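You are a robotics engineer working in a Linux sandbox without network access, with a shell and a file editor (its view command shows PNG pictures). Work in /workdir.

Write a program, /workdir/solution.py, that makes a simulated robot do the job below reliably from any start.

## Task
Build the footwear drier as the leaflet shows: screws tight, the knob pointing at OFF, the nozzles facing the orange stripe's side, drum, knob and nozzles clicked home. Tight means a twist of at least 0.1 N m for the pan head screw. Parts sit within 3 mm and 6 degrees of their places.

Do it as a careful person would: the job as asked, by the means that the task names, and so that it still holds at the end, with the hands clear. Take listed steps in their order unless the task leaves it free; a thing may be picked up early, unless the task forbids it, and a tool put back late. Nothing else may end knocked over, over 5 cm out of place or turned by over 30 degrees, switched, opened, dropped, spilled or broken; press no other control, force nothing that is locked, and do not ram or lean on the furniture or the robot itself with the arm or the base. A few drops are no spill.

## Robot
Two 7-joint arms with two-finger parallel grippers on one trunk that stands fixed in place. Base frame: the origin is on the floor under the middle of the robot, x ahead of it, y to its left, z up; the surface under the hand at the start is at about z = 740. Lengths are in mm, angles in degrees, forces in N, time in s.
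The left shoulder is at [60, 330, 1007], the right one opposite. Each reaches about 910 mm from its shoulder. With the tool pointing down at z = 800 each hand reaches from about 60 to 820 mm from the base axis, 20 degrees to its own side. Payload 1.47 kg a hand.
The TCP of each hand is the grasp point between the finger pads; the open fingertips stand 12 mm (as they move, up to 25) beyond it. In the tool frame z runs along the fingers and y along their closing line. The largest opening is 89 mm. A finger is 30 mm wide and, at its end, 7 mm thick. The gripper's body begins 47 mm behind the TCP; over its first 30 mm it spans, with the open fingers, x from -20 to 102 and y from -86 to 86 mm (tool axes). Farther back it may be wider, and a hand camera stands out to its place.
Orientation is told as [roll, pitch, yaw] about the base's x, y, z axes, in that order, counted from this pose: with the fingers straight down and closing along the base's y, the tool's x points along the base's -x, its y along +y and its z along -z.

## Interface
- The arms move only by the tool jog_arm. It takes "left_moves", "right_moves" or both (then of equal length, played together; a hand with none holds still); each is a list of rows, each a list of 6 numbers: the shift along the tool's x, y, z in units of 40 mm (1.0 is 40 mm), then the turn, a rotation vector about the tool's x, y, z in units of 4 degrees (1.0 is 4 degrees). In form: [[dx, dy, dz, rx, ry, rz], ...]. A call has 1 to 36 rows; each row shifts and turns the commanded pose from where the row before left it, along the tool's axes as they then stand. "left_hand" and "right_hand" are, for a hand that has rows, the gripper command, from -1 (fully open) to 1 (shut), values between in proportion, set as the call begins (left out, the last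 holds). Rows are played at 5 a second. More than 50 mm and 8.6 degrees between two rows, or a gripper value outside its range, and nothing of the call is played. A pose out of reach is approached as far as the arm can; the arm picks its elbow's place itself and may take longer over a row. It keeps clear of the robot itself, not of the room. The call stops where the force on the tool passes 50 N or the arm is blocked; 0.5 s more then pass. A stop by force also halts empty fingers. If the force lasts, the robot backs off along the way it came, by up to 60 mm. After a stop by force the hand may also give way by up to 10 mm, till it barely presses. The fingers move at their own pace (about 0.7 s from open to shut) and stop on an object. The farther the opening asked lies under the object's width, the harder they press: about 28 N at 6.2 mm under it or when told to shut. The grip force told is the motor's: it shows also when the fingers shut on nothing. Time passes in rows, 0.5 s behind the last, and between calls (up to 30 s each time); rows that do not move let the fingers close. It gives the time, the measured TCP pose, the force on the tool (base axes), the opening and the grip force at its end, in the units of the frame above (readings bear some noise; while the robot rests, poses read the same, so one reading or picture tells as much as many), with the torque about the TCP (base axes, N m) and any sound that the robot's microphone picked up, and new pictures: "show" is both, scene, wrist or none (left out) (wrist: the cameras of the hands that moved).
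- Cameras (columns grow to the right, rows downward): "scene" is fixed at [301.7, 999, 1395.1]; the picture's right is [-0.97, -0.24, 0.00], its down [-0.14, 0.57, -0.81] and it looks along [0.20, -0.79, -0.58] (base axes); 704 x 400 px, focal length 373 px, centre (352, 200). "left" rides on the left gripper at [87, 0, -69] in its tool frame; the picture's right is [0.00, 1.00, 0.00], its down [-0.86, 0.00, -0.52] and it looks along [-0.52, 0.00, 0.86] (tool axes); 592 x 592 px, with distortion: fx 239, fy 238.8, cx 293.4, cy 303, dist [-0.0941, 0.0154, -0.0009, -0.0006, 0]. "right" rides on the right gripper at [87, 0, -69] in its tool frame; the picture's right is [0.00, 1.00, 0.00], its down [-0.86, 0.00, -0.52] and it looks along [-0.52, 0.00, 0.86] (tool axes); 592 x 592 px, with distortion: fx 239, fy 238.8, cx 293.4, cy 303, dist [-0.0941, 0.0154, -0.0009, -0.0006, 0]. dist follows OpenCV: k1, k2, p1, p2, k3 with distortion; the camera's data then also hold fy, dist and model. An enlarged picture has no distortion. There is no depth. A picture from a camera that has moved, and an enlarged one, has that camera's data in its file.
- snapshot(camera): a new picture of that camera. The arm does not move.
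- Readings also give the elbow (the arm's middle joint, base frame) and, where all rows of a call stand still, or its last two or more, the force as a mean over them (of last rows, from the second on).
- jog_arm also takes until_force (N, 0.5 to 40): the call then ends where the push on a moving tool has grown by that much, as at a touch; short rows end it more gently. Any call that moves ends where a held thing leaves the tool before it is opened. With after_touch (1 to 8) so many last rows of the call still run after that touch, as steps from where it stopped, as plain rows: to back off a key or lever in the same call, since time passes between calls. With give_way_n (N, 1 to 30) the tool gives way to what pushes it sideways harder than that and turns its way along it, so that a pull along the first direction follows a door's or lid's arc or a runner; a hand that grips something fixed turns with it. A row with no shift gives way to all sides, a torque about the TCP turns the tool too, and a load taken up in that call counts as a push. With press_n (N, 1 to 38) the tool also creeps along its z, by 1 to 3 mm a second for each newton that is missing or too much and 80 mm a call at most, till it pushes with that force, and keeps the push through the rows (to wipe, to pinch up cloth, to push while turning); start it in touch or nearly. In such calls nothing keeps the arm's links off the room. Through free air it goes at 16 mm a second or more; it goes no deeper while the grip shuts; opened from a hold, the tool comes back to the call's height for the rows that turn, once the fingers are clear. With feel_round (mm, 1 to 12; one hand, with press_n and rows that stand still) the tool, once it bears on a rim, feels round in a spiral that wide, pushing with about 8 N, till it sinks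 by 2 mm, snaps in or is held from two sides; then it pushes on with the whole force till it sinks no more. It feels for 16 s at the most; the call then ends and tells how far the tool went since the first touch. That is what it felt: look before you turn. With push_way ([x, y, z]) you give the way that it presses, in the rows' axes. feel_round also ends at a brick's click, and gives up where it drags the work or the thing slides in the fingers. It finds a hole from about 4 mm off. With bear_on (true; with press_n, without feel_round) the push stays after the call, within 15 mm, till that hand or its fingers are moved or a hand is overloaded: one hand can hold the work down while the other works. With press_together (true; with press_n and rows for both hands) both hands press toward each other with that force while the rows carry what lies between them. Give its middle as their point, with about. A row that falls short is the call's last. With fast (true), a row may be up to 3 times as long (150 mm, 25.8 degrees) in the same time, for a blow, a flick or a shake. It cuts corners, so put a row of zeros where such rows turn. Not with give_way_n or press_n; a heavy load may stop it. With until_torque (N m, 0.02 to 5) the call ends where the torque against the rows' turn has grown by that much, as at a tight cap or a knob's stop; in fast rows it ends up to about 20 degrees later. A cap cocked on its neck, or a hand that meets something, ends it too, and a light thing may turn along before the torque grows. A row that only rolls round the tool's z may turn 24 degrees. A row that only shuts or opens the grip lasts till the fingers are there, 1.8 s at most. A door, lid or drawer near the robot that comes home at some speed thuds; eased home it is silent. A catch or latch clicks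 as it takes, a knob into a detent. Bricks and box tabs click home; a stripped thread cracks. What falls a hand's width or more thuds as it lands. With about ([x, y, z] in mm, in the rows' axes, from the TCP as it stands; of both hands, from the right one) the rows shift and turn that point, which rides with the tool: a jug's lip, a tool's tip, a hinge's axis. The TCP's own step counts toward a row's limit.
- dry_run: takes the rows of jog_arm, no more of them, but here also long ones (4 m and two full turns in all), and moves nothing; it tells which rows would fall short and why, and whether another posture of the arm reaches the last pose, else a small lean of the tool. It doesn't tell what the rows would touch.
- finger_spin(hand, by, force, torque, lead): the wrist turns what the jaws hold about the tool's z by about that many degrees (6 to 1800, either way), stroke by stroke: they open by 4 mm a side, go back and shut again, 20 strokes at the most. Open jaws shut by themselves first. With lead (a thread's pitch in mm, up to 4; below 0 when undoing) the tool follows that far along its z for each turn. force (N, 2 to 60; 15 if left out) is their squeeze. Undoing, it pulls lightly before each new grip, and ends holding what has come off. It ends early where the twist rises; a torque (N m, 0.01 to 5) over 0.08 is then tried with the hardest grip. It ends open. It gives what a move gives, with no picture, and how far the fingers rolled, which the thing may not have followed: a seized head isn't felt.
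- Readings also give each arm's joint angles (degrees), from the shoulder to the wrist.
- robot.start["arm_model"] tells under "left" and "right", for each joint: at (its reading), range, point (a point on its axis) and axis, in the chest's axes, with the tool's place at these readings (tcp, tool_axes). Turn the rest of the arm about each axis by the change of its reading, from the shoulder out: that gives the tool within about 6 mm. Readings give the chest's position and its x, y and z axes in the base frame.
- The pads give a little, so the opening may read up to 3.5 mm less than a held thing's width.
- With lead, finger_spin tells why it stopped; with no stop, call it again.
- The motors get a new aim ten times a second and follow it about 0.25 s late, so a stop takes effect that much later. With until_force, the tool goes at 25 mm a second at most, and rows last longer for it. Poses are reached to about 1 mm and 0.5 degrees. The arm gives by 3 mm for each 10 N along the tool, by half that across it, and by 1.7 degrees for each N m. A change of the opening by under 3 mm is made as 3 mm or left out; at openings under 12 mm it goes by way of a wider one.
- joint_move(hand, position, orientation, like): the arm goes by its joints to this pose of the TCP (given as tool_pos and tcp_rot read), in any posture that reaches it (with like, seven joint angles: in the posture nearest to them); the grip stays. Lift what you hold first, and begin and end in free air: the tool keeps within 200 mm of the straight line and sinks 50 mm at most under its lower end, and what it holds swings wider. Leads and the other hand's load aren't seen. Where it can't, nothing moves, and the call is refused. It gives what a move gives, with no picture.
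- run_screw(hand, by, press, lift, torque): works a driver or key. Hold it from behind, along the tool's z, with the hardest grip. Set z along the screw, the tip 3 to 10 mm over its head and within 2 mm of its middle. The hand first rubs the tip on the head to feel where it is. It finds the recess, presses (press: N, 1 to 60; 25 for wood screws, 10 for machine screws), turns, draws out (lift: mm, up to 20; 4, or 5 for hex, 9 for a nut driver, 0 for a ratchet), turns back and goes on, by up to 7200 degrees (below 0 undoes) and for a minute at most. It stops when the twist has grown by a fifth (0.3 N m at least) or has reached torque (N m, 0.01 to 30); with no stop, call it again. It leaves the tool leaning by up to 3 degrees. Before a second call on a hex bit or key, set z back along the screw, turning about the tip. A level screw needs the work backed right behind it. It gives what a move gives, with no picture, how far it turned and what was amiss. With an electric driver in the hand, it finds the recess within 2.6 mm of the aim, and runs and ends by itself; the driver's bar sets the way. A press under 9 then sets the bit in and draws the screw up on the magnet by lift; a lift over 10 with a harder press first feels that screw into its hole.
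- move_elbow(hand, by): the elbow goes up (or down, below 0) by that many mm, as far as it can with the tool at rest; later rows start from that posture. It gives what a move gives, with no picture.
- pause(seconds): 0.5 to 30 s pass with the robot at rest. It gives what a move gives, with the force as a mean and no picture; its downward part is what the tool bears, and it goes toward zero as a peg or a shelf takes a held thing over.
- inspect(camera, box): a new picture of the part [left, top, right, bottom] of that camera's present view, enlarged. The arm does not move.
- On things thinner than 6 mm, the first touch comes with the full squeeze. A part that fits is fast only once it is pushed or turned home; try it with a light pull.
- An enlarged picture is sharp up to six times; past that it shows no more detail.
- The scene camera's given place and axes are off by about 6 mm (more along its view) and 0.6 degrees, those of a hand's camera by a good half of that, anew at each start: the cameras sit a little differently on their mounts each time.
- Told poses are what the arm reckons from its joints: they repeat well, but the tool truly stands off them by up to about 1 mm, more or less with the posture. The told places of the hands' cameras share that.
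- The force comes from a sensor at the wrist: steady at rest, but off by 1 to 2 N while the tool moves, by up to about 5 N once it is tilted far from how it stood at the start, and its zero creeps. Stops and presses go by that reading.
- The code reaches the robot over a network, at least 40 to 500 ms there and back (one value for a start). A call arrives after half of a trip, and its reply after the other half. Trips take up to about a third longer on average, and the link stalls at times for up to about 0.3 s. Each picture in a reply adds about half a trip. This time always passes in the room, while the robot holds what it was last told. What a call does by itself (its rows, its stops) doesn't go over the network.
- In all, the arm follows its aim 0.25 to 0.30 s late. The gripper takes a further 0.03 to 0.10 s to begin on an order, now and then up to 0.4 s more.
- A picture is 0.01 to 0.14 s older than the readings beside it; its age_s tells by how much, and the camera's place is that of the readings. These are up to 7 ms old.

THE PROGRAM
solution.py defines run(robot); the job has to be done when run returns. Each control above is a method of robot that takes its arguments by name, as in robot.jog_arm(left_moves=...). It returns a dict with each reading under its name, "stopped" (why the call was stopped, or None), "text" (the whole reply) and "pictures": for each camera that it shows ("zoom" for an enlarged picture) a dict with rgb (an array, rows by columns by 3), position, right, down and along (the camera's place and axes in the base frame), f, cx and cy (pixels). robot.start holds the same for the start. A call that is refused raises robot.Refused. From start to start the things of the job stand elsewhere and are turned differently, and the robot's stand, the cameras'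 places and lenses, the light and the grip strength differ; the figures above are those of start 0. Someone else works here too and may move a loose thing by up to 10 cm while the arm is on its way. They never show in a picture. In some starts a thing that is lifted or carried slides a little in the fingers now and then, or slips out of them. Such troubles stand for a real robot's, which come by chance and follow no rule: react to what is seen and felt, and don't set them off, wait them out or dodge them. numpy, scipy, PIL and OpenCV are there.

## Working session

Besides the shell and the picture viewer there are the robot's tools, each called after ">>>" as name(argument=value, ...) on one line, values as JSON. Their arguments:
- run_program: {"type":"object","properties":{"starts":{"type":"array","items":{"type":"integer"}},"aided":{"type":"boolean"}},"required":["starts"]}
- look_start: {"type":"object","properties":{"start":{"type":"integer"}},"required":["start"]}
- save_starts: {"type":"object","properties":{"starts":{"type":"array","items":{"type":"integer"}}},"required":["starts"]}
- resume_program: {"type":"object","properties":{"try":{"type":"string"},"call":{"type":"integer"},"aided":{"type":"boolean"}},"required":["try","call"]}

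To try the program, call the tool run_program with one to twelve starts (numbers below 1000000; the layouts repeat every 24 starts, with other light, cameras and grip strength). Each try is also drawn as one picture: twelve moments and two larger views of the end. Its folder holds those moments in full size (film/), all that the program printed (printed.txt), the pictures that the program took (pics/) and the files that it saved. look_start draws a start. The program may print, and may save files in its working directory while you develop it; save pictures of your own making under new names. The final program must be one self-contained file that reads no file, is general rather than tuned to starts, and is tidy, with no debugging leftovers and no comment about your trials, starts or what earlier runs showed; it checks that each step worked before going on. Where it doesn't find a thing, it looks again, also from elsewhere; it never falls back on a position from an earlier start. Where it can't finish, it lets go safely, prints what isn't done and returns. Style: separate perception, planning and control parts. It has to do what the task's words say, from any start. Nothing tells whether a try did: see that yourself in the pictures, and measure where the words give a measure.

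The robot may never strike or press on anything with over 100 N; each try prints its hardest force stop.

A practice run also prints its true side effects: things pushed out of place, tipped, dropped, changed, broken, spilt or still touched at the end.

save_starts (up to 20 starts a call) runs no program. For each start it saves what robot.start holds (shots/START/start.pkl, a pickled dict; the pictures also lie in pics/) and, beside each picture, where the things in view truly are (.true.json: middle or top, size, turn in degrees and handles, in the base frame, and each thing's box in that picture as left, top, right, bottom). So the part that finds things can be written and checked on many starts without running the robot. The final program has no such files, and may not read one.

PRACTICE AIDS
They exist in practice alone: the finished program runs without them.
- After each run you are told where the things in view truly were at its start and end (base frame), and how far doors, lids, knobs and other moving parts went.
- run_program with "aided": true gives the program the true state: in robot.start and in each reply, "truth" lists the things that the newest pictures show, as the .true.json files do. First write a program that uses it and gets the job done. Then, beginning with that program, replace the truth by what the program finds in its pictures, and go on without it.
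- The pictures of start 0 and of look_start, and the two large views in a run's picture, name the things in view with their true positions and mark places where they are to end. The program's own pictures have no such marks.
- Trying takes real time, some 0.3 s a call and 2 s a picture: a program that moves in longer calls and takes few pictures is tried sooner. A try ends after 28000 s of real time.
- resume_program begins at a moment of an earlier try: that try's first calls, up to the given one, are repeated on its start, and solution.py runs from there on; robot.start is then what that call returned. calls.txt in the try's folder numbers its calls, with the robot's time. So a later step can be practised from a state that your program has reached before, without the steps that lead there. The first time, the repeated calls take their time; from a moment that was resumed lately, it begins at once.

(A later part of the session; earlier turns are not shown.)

```bash
cd /workdir; cat dev/src/70_job.py
```

```text
# ======================================================================================================
# JOB
# ======================================================================================================

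class Job:
    """The leaflet's steps. Each can be taken up again from wherever it was left."""

    TRIES = 10
    FAULTS = Trouble, ValueError, IndexError    # the last two arise where a picture or a plan leaves nothing to reckon with

    def __init__(self, robot):
        self.world = World()
        self.hands = Hands(robot, self.world)
        case = self.world.one(CASE)
        motor = Seat(MOTOR, case, shift(0, 12, FLOOR), entry=7.5)
        drum = Seat(DRUM, motor, shift(z=23), entry=9, loose=1)
        heaters = [Seat(HEATER, case, shift(x, 0, FLOOR), entry=14) for x in (-58, 58)]
        air_filter = Seat(FILTER, case, shift(0, 60, FLOOR), entry=14.5)
        timer = Seat(TIMER, case, shift(0, -48, FLOOR), entry=9)
        plate = Seat(PLATE, case, shift(z=LEDGE), entry=7, leeway=(2, 1.2))
        screws = [Seat(SCREW, plate, shift(*at, -10), entry=16, loose=6, let_go=12, leeway=(2.5, 8)) for at in SCREW_HOLES]
        pod = Seat(POD, plate, shift(0, 45, 6), entry=9)
        knob = Seat(KNOB, timer, shift(z=LEDGE + 7.7 - FLOOR), entry=13, loose=0.9)
        pipes = [Seat(LONG_PIPE if at[1] > 0 else SHORT_PIPE, plate, shift(*at, 6), entry=24) for at in SOCKETS]
        nozzles = [Seat(NOZZLE, pipe, shift(z=pipe.kind.height - 14), entry=14, loose=4.8) for pipe in reversed(pipes)]
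        self.steps = [
            ("find the parts", self.take_stock, [None]),
            ("set the case within reach", self.bring_case_near, [None]),
            ("fetch the farthest parts", self.fetch_far_parts, [None]),
            ("put the motor in its ring", self.install, [motor]),
            ("click the drum on the motor", self.snap_on, [drum]),
            ("put the heaters in", self.install, heaters),
            ("put the filter and the timer in", self.install, [air_filter, timer]),
            ("check the inside", self.check_inside, [None]),
            ("put the plate on", self.install, [plate]),
            ("put the screws in their holes", self.install, screws),
            ("tighten the screws", self.tighten, screws),
            ("put the screwdriver back", self.install, [self.hands.holster]),
            ("put the scent pod in", self.install, [pod]),
            ("click the knob on, pointing at OFF", self.snap_on, [knob]),
            ("put the pipes in", self.install, pipes),
            ("click the nozzles on, facing the stripe", self.snap_on, nozzles),
            ("check the drier", self.check_last, [None])]
        self.inner_seats = [motor, drum, *heaters, air_filter, timer]
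        self.outer_seats = [plate, *screws, pod, knob, *pipes, *nozzles]
        self.world.seats = [*self.inner_seats, *self.outer_seats, self.hands.holster]

    def run(self):
        """Goes through the steps. After trouble it looks what is amiss and starts over, passing what is still done."""
        troubles, at = collections.Counter(), None
        while True:
            try:
                if troubles:
                    self.recover(thorough=troubles[at] in (3, 6))
                for text, step, seats in self.steps:
                    for seat in seats:
                        at = text, seat
                        self.do(step, seat)
                print("The footwear drier is built.")
                break
            except self.FAULTS as trouble:
                troubles[at] += 1
                if troubles[at] >= self.TRIES:
                    print(f"Stopped, as {trouble}. Not done: {'; '.join(self.left_to_do(at[0]))}.")
                    break
                print(f"Trying again to {at[0]}, as {trouble}.")
        self.stand_clear()

    @staticmethod
    def do(step, seat):
        return step() if seat is None else step(seat)

    def left_to_do(self, failed):
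        """The step that has failed, and those whose parts are not in place or not fast."""
        return [text for text, step, seats in self.steps if text == failed or step == self.check_last or any(
            seat is not None and not (seat.is_filled and (seat.thing.fast or step == self.install)) for seat in seats)]

    def recover(self, thorough):
        """Empties the hands and checks the work. After a bump, or if asked to, it checks the whole table."""
        hands, world = self.hands, self.world
        thorough |= hands.back_off()
        for arm in hands.arms:
            hands.free(arm)
        if thorough and world.edges is not None:
            world.review(hands.later_survey())
        if world.one(CASE).found:
            hands.check(world.one(CASE), self.outer_seats if self.is_closed() else self.inner_seats)
        if hands.holster.is_filled and world.one(JIG).found and self.is_closed():
            hands.check(world.one(JIG), [hands.holster])

    def is_closed(self):
        """Whether the plate lies on the case, well or badly."""
        return self.world.one(PLATE).found and self.world.one(PLATE).heart[2] > TABLE + 30

    def check_inside(self):
        if not self.is_closed():
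            self.check(self.world.one(CASE), self.inner_seats)

    def check_last(self):
        self.check(self.world.one(JIG), [self.hands.holster])
        self.check(self.world.one(CASE), self.outer_seats)
        for seat in self.outer_seats:
            if seat.kind in (KNOB, NOZZLE):
                self.hands.straighten(seat)

    def check(self, stand, seats):
        self.hands.check(stand, seats)
        for seat in seats:
            if not seat.is_filled:
                raise Trouble(f"the {seat.kind.name} has left its seat")

    def stand_clear(self):
        self.hands.back_off()
        for arm in self.hands.arms:
            for action in (self.hands.free, self.hands.free, self.hands.park):
                with contextlib.suppress(*self.FAULTS):
                    action(arm)

    def take_stock(self):
        if self.world.edges is None:
            self.hands.track_down(self.hands.first_survey())
        self.hands.find_missing()

    def carry_out(self, move, seat=None):
        if isinstance(move, Stroke):
            self.hands.nudge(move)
        elif isinstance(move, Raking):
            if self.hands.grasp(move.fetch):
                self.hands.rake(*move)
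                self.install(self.hands.holster)
        elif self.hands.grasp(move):
            move.thing.fast = False
            self.hands.deliver(move, seat)

    def bring_case_near(self):
        """Draws the case to where the left hand can stand upright over all of it, after clearing the way."""
        hands, arm = self.hands, self.hands.arms[0]
        for _ in range(0 if self.is_closed() else 14):
            hands.find_missing()
            path, blockers = case_place(self.world, arm.shoulder)
            if gap(path[0], path[-1])[0] < 1 and gap(path[0], path[-1])[1] < 1:
                return
            if blockers:
                keep_out = [Body(CASE.shape, pose) for pose in path]
                move = next(filter(None, (hands.planner(thing).aside(keep_out) for thing in blockers)), None)
            else:
                move = plan_drag(self.world, arm, path, hands.shunned)
            if move is None:
                return
            if blockers:
                self.carry_out(move)
            elif hands.grasp(move):
                hands.drag(arm, path)

    def fetch_far_parts(self):
        """Sets the parts at the very end of the reach nearer, while the drier is still low enough to reach over."""
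        for thing, _ in itertools.product(self.world.loose(), range(3)):
            is_far = min(norm((thing.heart - arm.shoulder)[:2]) for arm in self.hands.arms) > 870
            move = thing.found and is_far and self.hands.planner(thing).aside()
            if move:
                self.carry_out(move)

    def install(self, seat):
        """Brings a part to its seat, by way of the table and after clearing the way where that is needed."""
        hands, last = self.hands, None
        for arm in () if seat.is_filled else hands.arms:
            hands.free(arm)
        for _ in range(12):
            if seat.is_filled:
                return
            hands.find_missing()
            strays, parts = self.world.strays(), [thing for thing in self.world.all_of(seat.kind) if thing.base is None]
            parts.sort(key=lambda part: (part not in strays, part is not last, part.pose[2, 2] < 0.9,
                                         norm(part.heart - seat.home[:3, 3])))
            for part in parts:
                if seat.holds(part):
                    return seat.take(part)
            move = next(filter(None, self.moves_toward(seat, parts, strays)), None)
            if move is None:
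                for part in parts:
                    hands.examine(part)
                raise Trouble(f"no way is found to bring the {seat.kind.name} to its seat")
            last = move.thing if move.thing in parts else last
            self.carry_out(move, seat)
        raise Trouble(f"the {seat.kind.name} has not come to its seat")

    def moves_toward(self, seat, parts, strays):
        """Plans for the next move, the most wanted first. What lies astray on the drier goes before all else."""
        hands, world = self.hands, self.world
        for stray in strays:
            planner = hands.planner(stray)
            yield planner.toward(seat.target, seat.rise) if stray in parts else planner.aside()
        yield from map(self.dislodging, strays)
        for part in parts:
            if hands.misses[part] >= 3:
                yield self.dislodging(part)
            yield hands.planner(part).toward(seat.target, seat.rise)
        for part in parts:
            yield plan_clearing(world, part, hands.arms, hands.shunned, seat.target, seat.rise)
        yield from map(self.dislodging, parts)

    def dislodging(self, thing):
        """A plan to push a thing that cannot be gripped: with the fingers, or a screw in a nook with the screwdriver."""
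        hemmed_in = Relief(self.world.besides(thing)).room(thing.heart[None], Relief.WIDE)[0] < -20
        fetch = thing.kind is SCREW and hemmed_in and self.driver_to(shift(*thing.heart + 20 * Z))
        return Raking(thing, fetch) if fetch else plan_stroke(self.world, thing, self.hands.arms, self.hands.shunned)

    def driver_to(self, pose):
        """The move that brings the screwdriver to a pose, held from behind."""
        grips = Grips([pointing_down((0, 0, 180))], [32], [0])
        return self.hands.planner(self.world.one(DRIVER), grips=grips).direct(pose, 20)

    def snap_on(self, seat):
        self.install(seat)
        if not seat.thing.fast:
            self.hands.click(seat)
        if seat.kind in (KNOB, NOZZLE):
            self.hands.straighten(seat)

    def tighten(self, seat):
        """Takes the screwdriver from behind, anew if it has swung in the fingers, and drives the screw home."""
        hands, driver = self.hands, self.world.one(DRIVER)
        for _ in range(5):
            if seat.thing.fast:
                return
            if driver.base not in hands.arms or angle_between(driver.local[:3, 2], -Z) > 1.5:
                self.install(hands.holster)
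            move = self.driver_to(seat.home @ shift(z=seat.loose + SCREW.height + 6))
            if move is None:
                raise Trouble("the screwdriver cannot be brought over the screw")
            if driver.base is move.arm or hands.grasp(move):
                hands.drive(move, seat)
        raise Trouble("the screw does not get tight")


def run(robot):
    Job(robot).run()
```

```bash
cd /workdir; grep -n "def drive" -A62 dev/src/65_skills.py; awk 'NR>1{d=$2-p; if($4=="run_screw") print $1,$2,d,$4} {p=$2}' runs/048_start242/calls.txt; echo; for s in 236 238 239 241 243 233; do echo -n "$s: "; awk 'NR>1{d=$2-p; if($4=="run_screw") printf "%s(%.0f) ",$1,d} {p=$2}' runs/048_start$s/calls.txt; echo; done
```

```text
537:    def drive(self, move, seat):
538-        """Sets the held screwdriver on a screw and turns it. The screw is fast if it is then tight and down."""
539-        arm, driver, screw = move.arm, move.thing, seat.thing
540-        self.travel(arm, shift(z=20) @ move.goal @ move.grip)
541-        views = self.look(arm, np.vstack([screw.corners(), driver.pose[:3, 3] + 30 * Z]))
542-        if not self.world.refit_held(driver, views) or not self.world.measure(screw, views):
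543-            raise Trouble("the screw and the screwdriver's tip are not both seen")
544-        seat.take(screw)
545-        plumb = pointing_down((0, 0, 0), heading(-arm.aim[:3, 0]))
546-        on_head = moved(plumb, carry(screw.pose, SCREW.height * Z) - carry(plumb, driver.local[:3, 3]))
547-        arm.move(shift(z=15) @ on_head)
548-        arm.move(shift(z=6) @ on_head, stride=5)
549-        stopped = next(filter(None, (arm.run_screw(self.TORQUE) for _ in range(8))), "")
550-        lowest = arm.pose
551-        arm.rise(8, stride=4)
552-        arm.rise(22)
553-        views = self.look(arm, np.vstack([screw.corners(), driver.pose[:3, 3] + 30 * Z]))
554-        self.world.refit_held(driver, views)
555-        proud = carry(inv(seat.home) @ lowest, driver.local[:3, 3])[2] + self.RECESS - SCREW.height
556-        seat.sunk = np.clip(seat.loose - proud, 0, seat.loose)
557-        seat.take(screw)
558-        screw.fast = self.world.measure(screw, views) and "grown" in stopped and proud < 3
559-        seat.base.fast |= screw.fast
560-        seat.take(screw)
561-
562-    def free(self, arm):
563-        """Leaves the hand empty: the screwdriver goes back to its holster, a part onto the table."""
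564-        thing = arm.load
565-        if thing is None:
566-            return
567-        arm.pause()
568-        if arm.is_empty():
569-            arm.load = None
570-            return self.world.lose(thing)
571-        seen = self.world.refit_held(thing, self.look(arm, thing.corners()))
572-        planner = self.planner(thing)
573-        if thing.kind is DRIVER and seen and self.holster.is_open and self.holster_tries < 3:
574-            move = planner.direct(self.holster.target, self.holster.rise)
575-            if move:
576-                self.holster_tries += 1
577-                return self.deliver(move, self.holster)
578-        move = planner.aside() or planner.anyhow()
579-        if move is None:
580-            raise Trouble(f"there is no room to set the {thing.kind.name} down")
581-        self.travel(arm, shift(z=HOVER) @ move.goal @ move.grip)
582-        self.set_down(arm, move.goal)
583-        thing.found &= seen
584-
585-    def back_off(self):
586-        """Lifts the hands that have run into something. Returns whether there were any."""
587-        bumped = [arm for arm in self.arms if arm.bumped]
588-        for arm in bumped:
589-            with contextlib.suppress(Trouble):
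590-                arm.rise(40, stride=10)
591-            arm.bumped = False
592-        return bool(bumped)
689 1467.3 60.1 run_screw
690 1518.1 50.8 run_screw
691 1566.7 48.6 run_screw
692 1575.8 9.1 run_screw
809 1858.5 73.8 run_screw
810 1921.8 63.3 run_screw
849 2048.8 62.9 run_screw
861 2075.7 10.7 run_screw

236: 409(65) 410(52) 411(19) 454(69) 455(53) 456(9) 468(41) 
238: 461(72) 462(57) 463(57) 464(20) 505(66) 506(56) 507(11) 613(25) 
239: 579(60) 580(54) 581(54) 621(20) 635(62) 636(46) 637(53) 
241: 453(66) 454(46) 455(43) 498(64) 499(59) 500(37) 542(56) 543(8) 557(16) 569(10) 614(18) 
243: 524(73) 525(48) 526(49) 541(44) 584(20) 597(63) 598(63) 663(58) 664(49) 
233: 522(64) 523(51) 524(51) 695(66) 696(56) 697(15) 
```

```bash
cd /workdir; for d in runs/04[0-5]_*; do echo "$d: sol $(stat -c %y $d/solution.py | cut -c12-19) printed $(stat -c %y $d/printed.txt | cut -c12-19) calls $(head -1 $d/calls.txt | cut -c1-80) .. $(tail -1 $d/calls.txt)"; done | tail -14; echo; awk 'NR>1{d=$2-p; if(($1>=689&&$1<=704)||($1>=807&&$1<=820)||($1>=847&&$1<=870)) printf "%s:%s(%.1f) ",$1,$4,d} {p=$2}' runs/048_start242/calls.txt; echo; echo; awk 'NR>1{d=$2-p; if(($1>=409&&$1<=420)||($1>=454&&$1<=476)) printf "%s:%s(%.1f) ",$1,$4,d} {p=$2}' runs/048_start236/calls.txt
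```

```text
runs/042_start18: sol 01:40:07 printed 01:49:02 calls 1 4.5 s jog_arm .. 348 654.5 s pause
runs/043_start18: sol 01:51:38 printed 01:51:38 calls 1 4.5 s jog_arm .. 348 654.5 s pause
runs/044_start18: sol 01:52:34 printed 01:52:34 calls 1 4.5 s jog_arm .. 536 1017.5 s inspect
runs/045_start17: sol 02:00:26 printed 02:00:26 calls 1 4.5 s jog_arm .. 565 1080.8 s inspect

689:run_screw(60.1) 690:run_screw(50.8) 691:run_screw(48.6) 692:run_screw(9.1) 693:jog_arm(1.5) 694:jog_arm(1.0) 695:jog_arm(1.1) 696:jog_arm(1.1) 697:pause(1.3) 698:snapshot(0.3) 699:inspect(0.6) 700:pause(1.9) 701:pause(1.3) 702:snapshot(0.4) 703:inspect(0.6) 704:jog_arm(1.3) 807:jog_arm(1.8) 808:jog_arm(1.2) 809:run_screw(73.8) 810:run_screw(63.3) 811:jog_arm(1.2) 812:jog_arm(1.2) 813:pause(1.4) 814:snapshot(0.3) 815:inspect(0.6) 816:pause(1.9) 817:pause(1.4) 818:snapshot(0.4) 819:inspect(0.5) 820:jog_arm(4.1) 847:jog_arm(1.6) 848:jog_arm(1.3) 849:run_screw(62.9) 850:jog_arm(1.5) 851:jog_arm(1.3) 852:pause(1.3) 853:snapshot(0.3) 854:inspect(0.5) 855:jog_arm(5.9) 856:pause(1.4) 857:snapshot(0.3) 858:inspect(0.6) 859:jog_arm(1.8) 860:jog_arm(1.3) 861:run_screw(10.7) 862:jog_arm(1.3) 863:jog_arm(1.1) 864:pause(1.3) 865:snapshot(0.3) 866:inspect(0.6) 867:pause(2.0) 868:pause(1.3) 869:snapshot(0.4) 870:inspect(0.5) 

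409:run_screw(64.9) 410:run_screw(51.7) 411:run_screw(19.0) 412:jog_arm(1.2) 413:jog_arm(1.2) 414:pause(1.3) 415:snapshot(0.3) 416:inspect(0.5) 417:pause(1.9) 418:pause(1.3) 419:snapshot(0.3) 420:inspect(0.5) 454:run_screw(69.4) 455:run_screw(52.6) 456:run_screw(9.3) 457:jog_arm(1.3) 458:jog_arm(1.0) 459:pause(1.2) 460:snapshot(0.3) 461:inspect(0.5) 462:jog_arm(3.8) 463:pause(1.3) 464:snapshot(0.3) 465:inspect(0.5) 466:jog_arm(1.8) 467:jog_arm(1.2) 468:run_screw(41.3) 469:jog_arm(1.2) 470:jog_arm(1.0) 471:jog_arm(1.1) 472:jog_arm(1.0) 473:pause(1.2) 474:snapshot(0.3) 475:inspect(0.5) 476:pause(1.8) 
```

```bash
cd /workdir; cat dev/pics.py; cat dev/build.sh; cat dev/hook.py | head -70; cat runs/048_start240/printed.txt | cut -c1-200; sed -n 1,200p dev/src/25_kinds.py
```

```text
"""exec(open('/workdir/dev/pics.py').read()); H,views,mounts0=survey_of('039_start200'): the first survey, redone from a run's saved pictures"""
exec(open('/workdir/dev/replay.py').read())
import json
num=lambda f:int(os.path.basename(f).split('_')[0])
def picture(f):
    d=json.load(open(f[:-4]+'.json')); d['rgb']=cv2.imread(f)[...,::-1]
    l,_,r=np.linalg.svd(np.c_[d['right'],d['down'],d['along']]); return d,frame(l@r,d['position'])
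def survey_of(run,opening=88.4):
    start=pickle.load(open('/workdir/shots/%d/start.pkl'%(int(run.split('start')[1])),'rb'))
    class R: pass
    R.start=start; J=Job(R); H=J.hands; m0={a.side:a.mount.copy() for a in H.arms}
    fs=[f for f in sorted(glob.glob('/workdir/runs/%s/pics/*.png'%run),key=num) if num(f)>0]
    by={a:[] for a in H.arms}; last=None
    for f in fs:
        side=f.split('_')[-1][:-4]
        if side=='zoom' or (last=='right' and side=='left'): break
        d,cam=picture(f); a=H.arms[side=='right']; a.opening=opening; tool=cam@inv(a.mount); last=side
        if abs(tool[2,3]-TABLE-320)>4: break
        by[a].append(View(d,cam,[Body(hand_shape(88),tool)]))
    H.survey=lambda *a: by; H.by=by
    return J,m0
def view_of(J,m0,f,side=None,opening=88,subject=None):
    H=J.hands; d,cam=picture(f); a=H.arms[(side or f.split('_')[-1][:-4])=='right']; tool=cam@inv(m0[a.side])
    v=View(d,tool@a.mount,[Body(hand_shape(opening),tool)],subject)
    if subject is None: label_colours(v,a.table_hue); H.world.blank_room(v)
    return v
#!/bin/bash
# build.sh [extra files]: concatenates the sources (and development hooks) into solution.py
cd /workdir; cat dev/src/*.py "$@" > solution.py; python3 -m py_compile solution.py && wc -l solution.py


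# ---------------- development hook: logging, records for replay, saved states ----------------
import os, re, pickle, time, resource, traceback
_LOG = open('log.txt', 'w', buffering=1); _S = dict(t=0, n=0, truth=[], job=None, views=[])
def wrap(d): return (d + 180) % 360 - 180
def r1(x, n=1): return np.round(np.asarray(x, float), n).tolist()
def log(*a): print('%6.1f #%d' % (_S['t'], _S['n']), *a, file=_LOG)
_NAMES = {'drier case': CASE, 'socket plate': PLATE, 'blower motor': MOTOR, 'blower drum': DRUM, 'heater block': HEATER, 'air filter': FILTER, 'clockwork timer': TIMER, 'scent pod': POD, 'timer knob': KNOB, 'long pipe': LONG_PIPE, 'short pipe': SHORT_PIPE, 'pan head screw': SCREW, 'air nozzle': NOZZLE}
def err(thing):
    c = [t for t in _S['truth'] if _NAMES.get(t['name']) is thing.kind]
    if not c or thing.local is None: return ''
    t = min(c, key=lambda t: norm(t['centre'] - thing.centre))
    return 'ERR%s tilt %d/%s' % (r1(thing.centre - t['centre']), angle_between(thing.pose[:3, 2], Z), t.get('tilt', 0)) + (' yaw%+d' % wrap(heading(thing.pose[:3, 0]) - t['yaw']) if len(thing.kind.spins) == 1 else '')
_CALLS = open('calls.log', 'w', buffering=1); _SEEN = set()
def _strays(truth):
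    w = _S['job'].world
    for t in truth:
        c = [x for x in w.things if x.kind is _NAMES.get(t['name']) and x.local is not None]
        if c and len(c) == len(w.all_of(c[0].kind)):
            x = min(c, key=lambda x: norm(x.centre - t['centre'])); key = (t['name'], *np.round(np.array(t['centre']) / 10))
            if norm(x.centre - t['centre']) > 7 and key not in _SEEN: _SEEN.add(key); log('STRAY', t['name'], 'is', r1(t['centre'], 0), 'tilt', t.get('tilt'), 'yaw', t['yaw'], 'believed', r1(x.centre, 0), 'held' if isinstance(x.base, Arm) else 'seated' if x.base else 'loose')
_call0 = Arm._call
def _call(self, name, **k):
    if _S['t'] > 5200: log('TIME CAP'); raise KeyboardInterrupt
    try: r = _call0(self, name, **k)
    except Trouble as t: log('REFUSED', t); raise
    _S['n'] += 1; _S['t'] = r.get('time_s', _S['t'])
    if r.get('truth'): _S['truth'] = r['truth'] + (_S['truth'] if name == 'inspect' else [])
    if name == 'snapshot': _strays(r.get('truth') or [])
    if name not in ('snapshot', 'inspect'):
        print(_S['n'], _S['t'], name, self.side[0], {a: len(b) if a.endswith('moves') else b for a, b in k.items()}, *(r.get(self.side + '_' + a) for a in ('tool_pos', 'tcp_rot', 'wrist_force', 'opening', 'joint angles', 'elbow')), r.get('stopped'), r.get('heard'), [l for l in r.get('text', '').splitlines() if not re.match(r'[a-z_ ]+: ', l)], file=_CALLS)
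    o = {a: b for a, b in k.items() if a in ('until_force', 'press_n', 'by')}; s = self.side
    if 'pictures' in r and name in ('snapshot', 'inspect'): return r
    if o or r.get('stopped') or r.get('heard'):
        log('   .', s[0], name[:4], *('%s=%.3g' % (a[:5], b) for a, b in o.items()), r[s + '_tool_pos'], 'F', r[s + '_wrist_force'], 'o', r[s + '_opening'], 'TOUCH' if 'as much as was asked' in (r.get('stopped') or '') else (r.get('stopped') or '')[:90], r.get('heard') or '', r.get('turned') or '')
    return r
Arm._call = _call
def _wrap(cls, name, before=None, after=None):
    f = getattr(cls, name)
    def g(*a, **k):
        t = time.process_time(); pre = before(*a, **k) if before else None
        r = f(*a, **k)
        if after: log(after(r, pre, *a, **k), '[%.0fs]' % (time.process_time() - t) if time.process_time() - t > 3 else '')
        return r
    setattr(cls, name, g)
def desc(m):
    if not m: return 'NONE'
    a, b = m.start @ m.grip, m.goal @ m.grip; P = Posture(m.arm.shoulder, np.array([a, b]))
    return '%s %s c%.1f w%d lean %d/%d tw %d/%d %s->%s %s' % (m.thing.kind.name, m.arm.side[0], m.cost, m.width, angle_between(a[:3, 2], -Z), angle_between(b[:3, 2], -Z), *P.twist, r1(a[:3, 3], 0), r1(b[:3, 3], 0), 'FINAL' if m.final else '')
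_fit0 = fit; _FITS = []
def fit(*a, **k):
    r = _fit0(*a, **k); _FITS.append(round(r[1], 2)); return r
def dump(tag, world, thing, views):
    """everything needed to repeat a fit offline"""
    def v(x):
        x = copy.copy(x); d = dict(x.__dict__, rgb=cv2.imencode('.png', x.rgb)[1], screens=[(b.pose, next(o for o in range(100) if hand_shape(o) is b.shape)) for b in x.screens])
        if x.labels is not None: d['labels'] = cv2.imencode('.png', x.labels)[1]
        return d
    os.makedirs('d', exist_ok=True)
    pickle.dump(dict(state=state(_S['job']), index=thing and world.things.index(thing), views=[v(x) for x in views], truth=_S['truth']), open('d/%04d_%s.pkl' % (_S['n'], tag), 'wb'))
def state(job):
    w, arms = job.world, job.hands.arms; ref = lambda b: None if b is None else ('a', arms.index(b)) if b in arms else ('t', w.things.index(b))
    seats = [s for _, _, ss in job.steps for s in ss if s]
    return dict(edges=w.edges, things=[(t.local, ref(t.base), t.found, dict(fast=t.fast)) for t in w.things], seats=[(ref(s.thing), s.sunk) for s in seats], shunned=job.hands.shunned,
                arms=[{k: ref(x) if k == 'load' else x for k, x in a.__dict__.items() if k != 'robot'} for a in arms], n=_S['n'], step=_S.get('step'))
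def restore(job, st):
    w, arms = job.world, job.hands.arms; de = lambda r: None if r is None else (arms if r[0] == 'a' else w.things)[r[1]]
    w.edges = st['edges']; job.hands.shunned[:] = st['shunned']
    for t, (l, b, f, m) in zip(w.things, st['things']): t.local, t.base, t.found, t.fast = l, de(b), f, m['fast']
Trying again to set the case within reach, as the heater slipped out of the fingers.
Trying again to set the case within reach, as the short pipe slipped out of the fingers.
Trying again to put the motor in its ring, as the motor slipped out of the fingers.
Trying again to find the parts, as the motor cannot be found.
Trying again to find the parts, as the motor cannot be found.
Trying again to find the parts, as the motor cannot be found.
Trying again to find the parts, as the motor cannot be found.
Trying again to find the parts, as the motor cannot be found.
Trying again to find the parts, as the motor cannot be found.
Trying again to find the parts, as the motor cannot be found.
Trying again to find the parts, as the motor cannot be found.
Trying again to find the parts, as the motor cannot be found.
Stopped, as the motor cannot be found. Not done: find the parts; put the motor in its ring; click the drum on the motor; put the heaters in; put the filter and the timer in; put the plate on; put the 


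class Kind:
    """What is known of one sort of thing.

    colours   the colour labels that it mostly shows; also, those that it shows here and there
    sheen     the labels that it shows where it mirrors the table
    spins     the turns that leave it as it is
    downs     its directions that point down where it can be set on the table; odd_downs, where else it may rest
    pinches   where fingers can take it: (point between them, their closing line, width, cost)
    decks     the heights of its flat tops, on which other things may lie
    marks     points on or beside it that show other colours, and these colours
    holes     the mouths of its holes in which a screw can stand, and how deep the screw's tip may be in them
    """

    def __init__(self, name, shape, colours, spins=(np.eye(4),), downs=(-Z,), odd_downs=(), pinches=(), decks=(),
                 marks=None, also="", sheen="", holes=()):
        self.name, self.shape = name, shape
        self.colours, self.also, self.sheen = colours.split(), also.split(), sheen.split()
        self.spins, self.pinches, self.decks, self.marks, self.holes = np.array(spins), pinches, decks, marks, holes
        self.heart, self.height = shape.skin.mean(0), shape.corners[:, 2].max()
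        self.stands = [self._rests(down) for down in downs]
        self.rests = np.vstack(self.stands + [self._rests(down) for down in odd_downs])

    def _rests(self, down):
        """The poses in which it rests with that direction down and its heart over the origin, at every heading."""
        rest = swing(down, -Z)
        rest = shift(*-carry(rest, self.heart)[:2], -carry(rest, self.shape.corners)[:, 2].min()) @ rest
        alike = sum(np.allclose(spin[:3, :3] @ down, down) for spin in self.spins)
        return np.array([turn(Z, yaw) @ rest for yaw in np.arange(0, 360 / alike - 1, 15)])

    def levelled(self, pose):
        """The pose turned about the heart, as little as can be, so that the thing would rest on level ground."""
        ups = (self.rests[:, None, 2:3, :3] @ self.spins[:, :3, :3]).reshape(-1, 3) @ pose[:3, :3].T
        return about(carry(pose, self.heart), swing(ups[ups[:, 2].argmax()], Z)) @ pose

    def is_at_rest(self, pose, degrees=8):
        return gap(pose, self.levelled(pose))[1] < degrees

    def turned_like(self, pose, other):
        """Of the poses that look the same as the given one, the one that is turned most like the other."""
        poses = pose @ self.spins
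        pose = poses[np.argmax((poses[:, :3, :3] * other[:3, :3]).sum((1, 2)))]
        return pose @ turn(Z, twist_of(inv(pose) @ other)[5]) if len(self.spins) >= len(ROUND) else pose


def spins_of(count):
    return [turn(Z, 360 * k / count) for k in range(count)]


def across(width, *heights, line=Y, cost=0.0):
    return [((0, 0, height), line, width, cost) for height in heights]


def pipe_kind(name, length, colours, sheen=""):
    spins = [spin @ about((0, 0, length / 2), turn(X, flip)) for flip in (0, 180) for spin in ROUND]
    return Kind(name, pipe_shape(length), colours, spins, odd_downs=[X], also="dark", sheen=sheen,
                pinches=across(26, length - 20) + across(26, length - 8, length - 45, cost=0.4))


ROUND = spins_of(24)
CASE = Kind("case", case_shape(), "dark grey", decks=[FLOOR], also="pale", pinches=[
    *(((x, y, 48), Y, 4, 0) for x in (-60, 0, 60) for y in (-83, 83)),
    *(((x, y, 48), X, 4, 0) for x in (-108, 108) for y in (-40, 40))])
PLATE = Kind("plate", plate_shape(), "pale grey", decks=[6], also="dark red",
             holes=[((*at, 6), (10, 13, 16)) for at in SCREW_HOLES],
             pinches=[((0, 45, 11), Y, 38, 0)] + [((x, y, 20), unit((x, y, 0)), 37, 3.0) for x, y in SOCKETS])
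MOTOR = Kind("motor", Shape([peg(18, 0, 21, bevel=1), peg(2, 21, 31)], spacing=1.5), "pale grey dark shade", ROUND, (-Z, X),
             pinches=across(36, 15))
DRUM = Kind("drum", drum_shape(), "yellow", ROUND, (-Z, X, Z), pinches=across(52, 9))
HEATER = Kind("heater", heater_shape(), "red grey dark pale shade", spins_of(2), (-Z, X, Y),
              pinches=across(50, 28) + across(22, 28, line=X, cost=0.3), marks=(box((-7, 7), (-22, 22), (5, 20, 35)), "red"))
FILTER = Kind("filter", Shape([block(70, 8, 0, 41, bevel=1)], spacing=1.5), "green pale grey", spins_of(2), (-Z, Y),
              pinches=across(70, 29, line=X) + across(8, 31, cost=0.3) + [((0, y, 29), X, 70, 0.5) for y in (-2, 2)],
              marks=(box((-33, 0, 33), (0,), (3, 20, 39)), "green"))
TIMER = Kind("timer", Shape([block(40, 40, 0, 33.5, bevel=0.8), peg(3, 33.5, 63)], spacing=1.5), "blue", spins_of(4),
             (-Z, X), pinches=across(40, 23))
POD = Kind("pod", Shape([peg(15, 0, 24, bevel=2)], spacing=1.5), "purple", ROUND, (-Z, X), [Z],
           across(30, 17) + across(30, 7, cost=0.5))
KNOB = Kind("knob", knob_shape(), "dark grey", downs=(-Z, X, -X), odd_downs=(Z, Y, -Y),
            pinches=[((0, 0, 8), bearing(angle), 31.8, 0) for angle in range(0, 180, 15)],
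            marks=(box((0,), (3, 5, 7, 9, 11), (17,)), "pale grey"))
SCREW_DOWN = unit((1, 0, -0.19))                # a screw lies on the rims of its head and of its tip
SCREW = Kind("screw", screw_shape(), "grey dark pale shade", ROUND, [SCREW_DOWN], (-Z, Z), across(11, 18) + [
    ((-0.8, 0, 11), turn(SCREW_DOWN, skew)[:3, 1], width, 3.0)
    for skew, width in ((30, 16), (60, 20), (90, 20), (120, 20), (150, 16))])
PIPES = LONG_PIPE, SHORT_PIPE = pipe_kind("long pipe", 160, "dark", "shade"), pipe_kind("short pipe", 100, "pale grey")
NOZZLE = Kind("nozzle", nozzle_shape(), "orange wood", downs=(-Z, bearing(-4.6), bearing(184.6)),
              odd_downs=((0, 0.05, 1), Y, (0, -0.73, -0.68), (0, -0.98, 0.19)),
              pinches=across(33, 16, 26, line=X) + [((0, -10, 21.5), Y, 53, 0.5), ((0, 0, 7), Y, 33, 1.5),
                                                    ((0, -24, 32.7), X, 26.5, 1.5), ((0, 0, 23), Z, 46, 2.0)])
DRIVER = Kind("screwdriver", driver_shape(), "yellow dark", ROUND, [X], [-Z], across(32, 180))
JIG = Kind("jig", jig_shape(), "wood orange", decks=[11.5, 19.7], also="pale red yellow",
           holes=[((*at, 19.7), (8.2,)) for at in JIG_HOLES])
RACK = Kind("rack", Shape([block(250, 60, 0, 10)] + [peg(9, 10, 32, (x, 0), 2) for x in (-96, -32, 32, 96)]),
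            "wood orange", spins_of(2), decks=[10])
EASEL = Kind("leaflet", easel_shape(), "pale grey", also="dark table blue purple red green yellow wood orange",
             marks=(np.vstack([box((-10, -30), np.linspace(-200, 200, 9), (0,)),
                               box((0, 10, 20), (-240, -224, 224, 240), (0,))]), "table shade"))
EASEL.rests = np.array([turn(Z, yaw) @ EASEL.rests[0] for yaw in range(-40, 41, 8)])      # it faces the robot

LEANING = (*PIPES, DRIVER)                      # these have play in their seats
INVENTORY = [EASEL, CASE, PLATE, RACK, JIG, DRIVER, *[LONG_PIPE] * 2, *[SHORT_PIPE] * 2, *[NOZZLE] * 4, *[HEATER] * 2,
             FILTER, TIMER, DRUM, POD, MOTOR, KNOB, *[SCREW] * 2]


class Thing(Body):
    """A thing of the job. One that is built in, or held, rides on its base."""

    def __init__(self, kind):
        self.kind, self.shape = kind, kind.shape
        self.base, self.local, self.found = None, None, False
        self.fast = False                       # whether it has been clicked or screwed home

    @property
    def pose(self):
        return self.local if self.base is None else self.base.pose @ self.local

    @pose.setter
    def pose(self, pose):
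        self.local = pose if self.base is None else inv(self.base.pose) @ pose

    @property
    def heart(self):
        return carry(self.pose, self.kind.heart)

    def ride_on(self, base):
        pose = self.pose
        self.base = base
        self.pose = pose

    def corners(self):
        return carry(self.pose, self.shape.corners)

    def rides_on(self, other):
        return self is other or (isinstance(self.base, Thing) and self.base.rides_on(other))
```

```bash
cd /workdir; sed -n 1,300p dev/src/65_skills.py; grep -n "def motor" -A16 dev/src/20_models.py
```

```text
class Seat:
    """The place of a part on a base (a thing, or the part in another seat). Heights count from that place.

    entry   the height at which the part meets the seat's rim
    loose   the height at which it comes to rest, before it is clicked or screwed home
    let_go  the height down to which the fingers must be able to follow it, if it can drop the rest of the way
    leeway  by how much it may seem to stand too high, and to tilt, while it is not yet fast
    """

    def __init__(self, kind, base, place, entry, loose=0.0, let_go=None, leeway=(4, 6)):
        self.kind, self._base, self.place = kind, base, place
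        self.entry, self.loose, self.let_go, self.leeway = entry, loose, let_go, leeway
        self.thing, self.sunk = None, 0.0       # the part in it, and how far that has been screwed in

    @property
    def base(self):
        return self._base.thing if isinstance(self._base, Seat) else self._base

    @property
    def is_filled(self):
        return self.thing is not None and self.thing.base is self.base is not None

    @property
    def is_open(self):
        """Whether it is empty, and on a base that is in its place."""
        on_hand = self._base.is_filled if isinstance(self._base, Seat) else self._base.found
        return on_hand and not self.is_filled

    @property
    def home(self):
        return self.base.pose @ self.place

    @property
    def lowest(self):
        return self.loose if self.let_go is None else self.let_go

    @property
    def target(self):
        """The pose to which the hand brings the part."""
        return self.home @ shift(z=self.lowest)

    @property
    def rise(self):
        """How far above the target the hand takes its last look."""
        return self.entry - self.lowest + (37 if self.kind is NOZZLE else 22)

    @property
    def skew(self):
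        """The turn that would make its part point the right way."""
        return twist_of(inv(self.thing.pose) @ self.home)[5]

    def holds(self, thing):
        """Whether a part sits in the seat, loose or fast."""
        error = twist_of(inv(self.home) @ self.kind.turned_like(thing.pose, self.home))
        high, tilt = np.maximum(self.leeway, (4, 6)) if thing.fast else self.leeway
        return norm(error[:2]) < 3 and -7 < error[2] < self.loose + high and norm(error[3:5]) < tilt

    def take(self, thing):
        """Notes that the part is in the seat. One that can turn there keeps its heading."""
        yaw = twist_of(inv(self.home) @ thing.pose)[5] if self.kind in (KNOB, NOZZLE) else 0
        self.thing, thing.base = thing, self.base
        thing.local = self.place @ shift(z=0 if thing.fast else self.loose - self.sunk) @ turn(Z, yaw)


class Hands:
    """The skills of the two arms: looking for things, taking them, and putting them in place."""

    SURVEY = {"left": ((380, 700), (620, 580), (400, 420), (660, 300), (400, 130), (620, 60)),
              "right": ((400, -60), (640, -130), (640, -350), (400, -330))}
    PECKS = [(0, 0), (1, 0), (-1, 0), (0, 1), (0, -1), (2, 0), (-2, 0), (1, 1), (-1, -1), (1, -1), (-1, 1), (3, 0), (-3, 0)]
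    TORQUE, RECESS = 0.25, 5                    # N m to which a screw is tightened; how deep the driver sits in its head
    SCREW_NEARER = 0.9                          # how much nearer to the camera a held screw seems than it is

    def __init__(self, robot, world):
        self.world, self.arms = world, [Arm(robot, "left"), Arm(robot, "right")]
        self.shunned = []                               # tool poses at which something has gone wrong
        self.misses = collections.Counter()             # how often in a row each thing has not been got hold of
        self.pressed = []                               # the parts that have been pressed home
        self.holster_tries = 0                          # how often the screwdriver, as now held, has been taken there
        self.holster = Seat(DRIVER, world.one(JIG), HOLSTERED, entry=73)

    def planner(self, thing, **options):
        return Planner(self.world, thing, self.arms, self.shunned, **options)

    # ---- Travelling ----

    def _route(self, arm, goal, opening):
        points = [hand_cloud(round(width))[0][::3] for width in (arm.opening, opening) if width is not None]
        if arm.load is not None:
            points.append(load_points(arm.load.kind, inv(arm.load.local)))
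        relief = Relief(self.world.besides(arm.load), self.world.safe_floor())
        return route(arm.shoulder, relief, arm.aim, goal, np.vstack(points), arm.twist)

    def _follow(self, arm, poses, goal, opening):
        """Straight up, along the poses, and then warily straight down."""
        if gap(arm.aim, poses[0])[0] > 2:
            arm.move(poses[0])
        arm.move(*poses, opening=opening)
        arm.raise_elbow()
        if gap(arm.aim, goal)[0] > 0.5:
            arm.move(goal, until_force=12)

    def park(self, arm):
        if not arm.parked:
            poses = self._route(arm, arm.parking, None)
            if poses is not None:
                try:
                    self._follow(arm, poses, arm.parking, None)
                except Trouble:
                    if arm.bumped or arm.load is not None:
                        raise
            if gap(arm.pose, arm.parking)[0] > 10 or not arm.raise_elbow() or arm.wound_up:
                arm.unwind(arm.parking)
            arm.parked = True

    def travel(self, arm, goal, opening=None):
        """Takes the hand over all things to the goal. The other arm makes room first."""
        for other in self.arms:
            if other is not arm or (arm.wound_up and arm.load is None):
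                self.park(other)
        poses = self._route(arm, goal, opening)
        if poses is None:
            self.park(arm)
            poses = self._route(arm, goal, opening)
        if poses is None:
            raise Trouble(f"the {arm.side} hand has no way to its goal")
        arm.parked = False
        self._follow(arm, poses, goal, opening)

    # ---- Looking ----

    def look(self, arm, *clouds):
        """The hand's view, and enlarged views of the clouds of points."""
        view = arm.look()
        label_colours(view, arm.table_hue)
        self.world.blank_room(view)
        self.world.notice_gone(view)
        return [view] + [enlarged for points in clouds for enlarged in arm.enlarge(view, points)]

    def survey(self, offset=(0, 0), yaw=180):
        """Views of the whole table, for each arm."""
        views = {arm: [] for arm in self.arms}
        for arm in self.arms:
            for place in self.SURVEY[arm.side]:
                pose = pointing_down((*np.add(place, offset), TABLE + 320), yaw, 28)
                if np.isfinite(Posture(arm.shoulder, pose[None]).strain(lenient=1)[0]):
                    self.travel(arm, pose, Arm.WIDEST)
                    views[arm].append(arm.look())
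        return views

    def first_survey(self):
        """Surveys the table, and learns from it how each camera sits and what colour it gives the table."""
        world, by_arm = self.world, self.survey()
        for arm, views in by_arm.items():
            arm.mount = fit_mount(views, arm.mount, arm.opening)
            arm.table_hue = table_hue(views)
            for view in views:
                label_colours(view, arm.table_hue)
        everything = sum(by_arm.values(), [])
        world.outline_table(everything)
        world.discover(everything, (EASEL, CASE, PLATE, RACK))
        for (arm, views), kinds in zip(by_arm.items(), ((CASE, PLATE), (CASE, RACK))):
            bodies = [thing for thing in world.besides() if thing.kind in kinds]
            if bodies:
                arm.mount = arm.mount @ fit_tilt(bodies, views, inv(arm.mount)[:3, 3])
        for view in everything:
            world.blank_room(view)
        for thing in world.besides():
            thing.pose = Search(thing.kind, everything, world.besides(thing)).refine(thing.pose, 2.0)[0]
        return everything

    def later_survey(self, offset=(0, 0), yaw=180):
        by_arm = self.survey(offset, yaw)
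        for arm, views in by_arm.items():
            for view in views:
                label_colours(view, arm.table_hue)
                self.world.blank_room(view)
                self.world.notice_gone(view)
        return sum(by_arm.values(), [])

    def face(self, thing, earlier=()):
        """Brings a hand to see a thing from a good side, other than that of the earlier views. Returns its arm, if any."""
        for _ in range(3):
            arm, tool = plan_view(self.world, thing, self.arms, self.shunned, [view.eye for view in earlier])
            try:
                if arm is not None:
                    with self.shunning(tool):
                        self.travel(arm, tool, Arm.WIDEST)
                return arm
            except Trouble:
                if any(each.bumped for each in self.arms):
                    raise
        return None

    def overlook(self, thing, earlier, *clouds):
        arm = self.face(thing, earlier)
        return [] if arm is None else self.look(arm, *clouds or [thing.corners()])

    def examine(self, thing):
        """Looks closely at where a thing is thought to be, and from further sides as long as doubt remains."""
        views = self.overlook(thing, []) if thing.kind in (CASE, PLATE) else []
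        for _ in range(3):
            earlier, before = views[-2:], thing.heart
            views = earlier + self.overlook(thing, earlier)
            if len(views) == len(earlier):
                return
            merit = self.world.locate(thing, views)
            settled, plain = norm(thing.heart - before) < 15, thing.kind.is_at_rest(thing.pose)
            if (plain and merit > (World.SURE if settled else 0.72)) or (earlier and settled):
                return

    def comb(self, screw, spot):
        """Looks for a screw round about a spot, in one enlarged view after another, and examines the likeliest finds."""
        screw.pose = moved(screw.pose, spot - screw.heart)
        arm, zooms, finds = self.face(screw), [], []
        if arm is not None:
            view, = self.look(arm)
            for place in self.world.screw_places(screw, view, spot):
                if len(zooms) < 24 and not any(zoom.frames(place, 80) for zoom in zooms):
                    zooms += arm.enlarge(view, place[None])
                    finds.append(ScrewSearch(zooms[-1:], self.world.besides()).best(self.world.over_table))
        for pose, merit in sorted(finds, key=lambda find: -find[1])[:3]:
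            if merit > World.FAINT and not screw.found:
                screw.pose = pose
                self.examine(screw)

    def _try_places(self, thing, views, refuted, count):
        """Examines up to so many of the places where the views seem to show a missing thing."""
        for _ in range(count):
            pose, merit = (None, 0) if thing.found else self.world.search(thing, views, away_from(refuted))
            if merit > 0:
                thing.pose = pose
                self.examine(thing)
                if not thing.found:
                    refuted.append(carry(pose, thing.kind.heart))

    def track_down(self, views):
        """Takes in what the views show of the missing things, and examines the likely places of the rest."""
        case, refuted = self.world.one(CASE), collections.defaultdict(list)
        self.world.discover(views, INVENTORY)
        for thing in self.world.missing():
            self._try_places(thing, views, refuted[thing.kind], 2)
            if thing.kind is SCREW:
                for spot in self.world.screw_haunts():
                    if not thing.found:
                        self.comb(thing, spot)
                self._try_places(thing, views, refuted[SCREW], 4)
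            if case.found and not thing.found:
                thing.pose = case.pose @ shift(z=LEDGE)
                self.examine(thing)

    def find_missing(self):
        """Looks for each missing thing where it was last, and then all over the table from new sides."""
        for thing in self.world.missing():
            if thing.local is not None:
                self.examine(thing)
                if thing.kind is SCREW and not thing.found:
                    self.comb(thing, thing.heart)
        for offset, yaw in (((0, 0), 180), ((-30, 90), 150), ((20, -90), 210)):
            if self.world.missing():
                self.track_down(self.later_survey(offset, yaw))
        if self.world.missing():
            raise Trouble(f"the {self.world.missing()[0].kind.name} cannot be found")

    # ---- Taking and putting ----

    def grasp(self, move):
        """Takes hold of a thing. Returns False, without doing so, if it is not where the move expects it."""
        arm, thing = move.arm, move.thing
        with self.shunning(move.start @ move.grip):
            self.travel(arm, shift(z=HOVER) @ move.start @ move.grip, pick_opening(move.width))
            views = self.look(arm, thing.corners())
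            if thing.base is None:
                self.world.locate(thing, views)
            elif not self.world.refit(thing, views):
                raise Trouble(f"the {thing.kind.name} is not where it was")
            start = thing.kind.turned_like(thing.pose, move.start)
            distance, angle = gap(start @ shift(*thing.kind.heart), move.start @ shift(*thing.kind.heart))
            if not thing.found or distance > 4 or angle > 5:
                if thing.found and thing.base is None and not thing.kind.is_at_rest(thing.pose):
                    self.examine(thing)
                return False
            self.misses[thing] += 1
            self._descend(arm, thing, start @ move.grip)
            arm.set_opening(0)
            least = 2.5 if thing.kind is SCREW else move.width - 4.5            # a screw may be caught by its shank
            if not least < arm.opening < move.width + 3:
                width = arm.opening
                arm.set_opening(pick_opening(move.width))
                raise Trouble(f"the fingers shut to {width:.0f} mm on the {thing.kind.name}")
        error = twist_of(inv(start @ move.grip) @ arm.pose) * (1, 0, 1, 0, 1, 0)        # the pads settle the rest
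        thing.base, thing.local, arm.load = arm, inv(move.grip @ pose_of(error)), thing
        self.holster_tries = self.misses[thing] = 0
        return True

    @contextlib.contextmanager
    def shunning(self, tool):
        """Keeps later plans away from this pose of the tool, if trouble arises."""
```

>>> save_starts(starts=[240])

```text
shots/240: start.pkl, pics/000_scene.true.json, pics/000_right.true.json, pics/000_left.true.json
```

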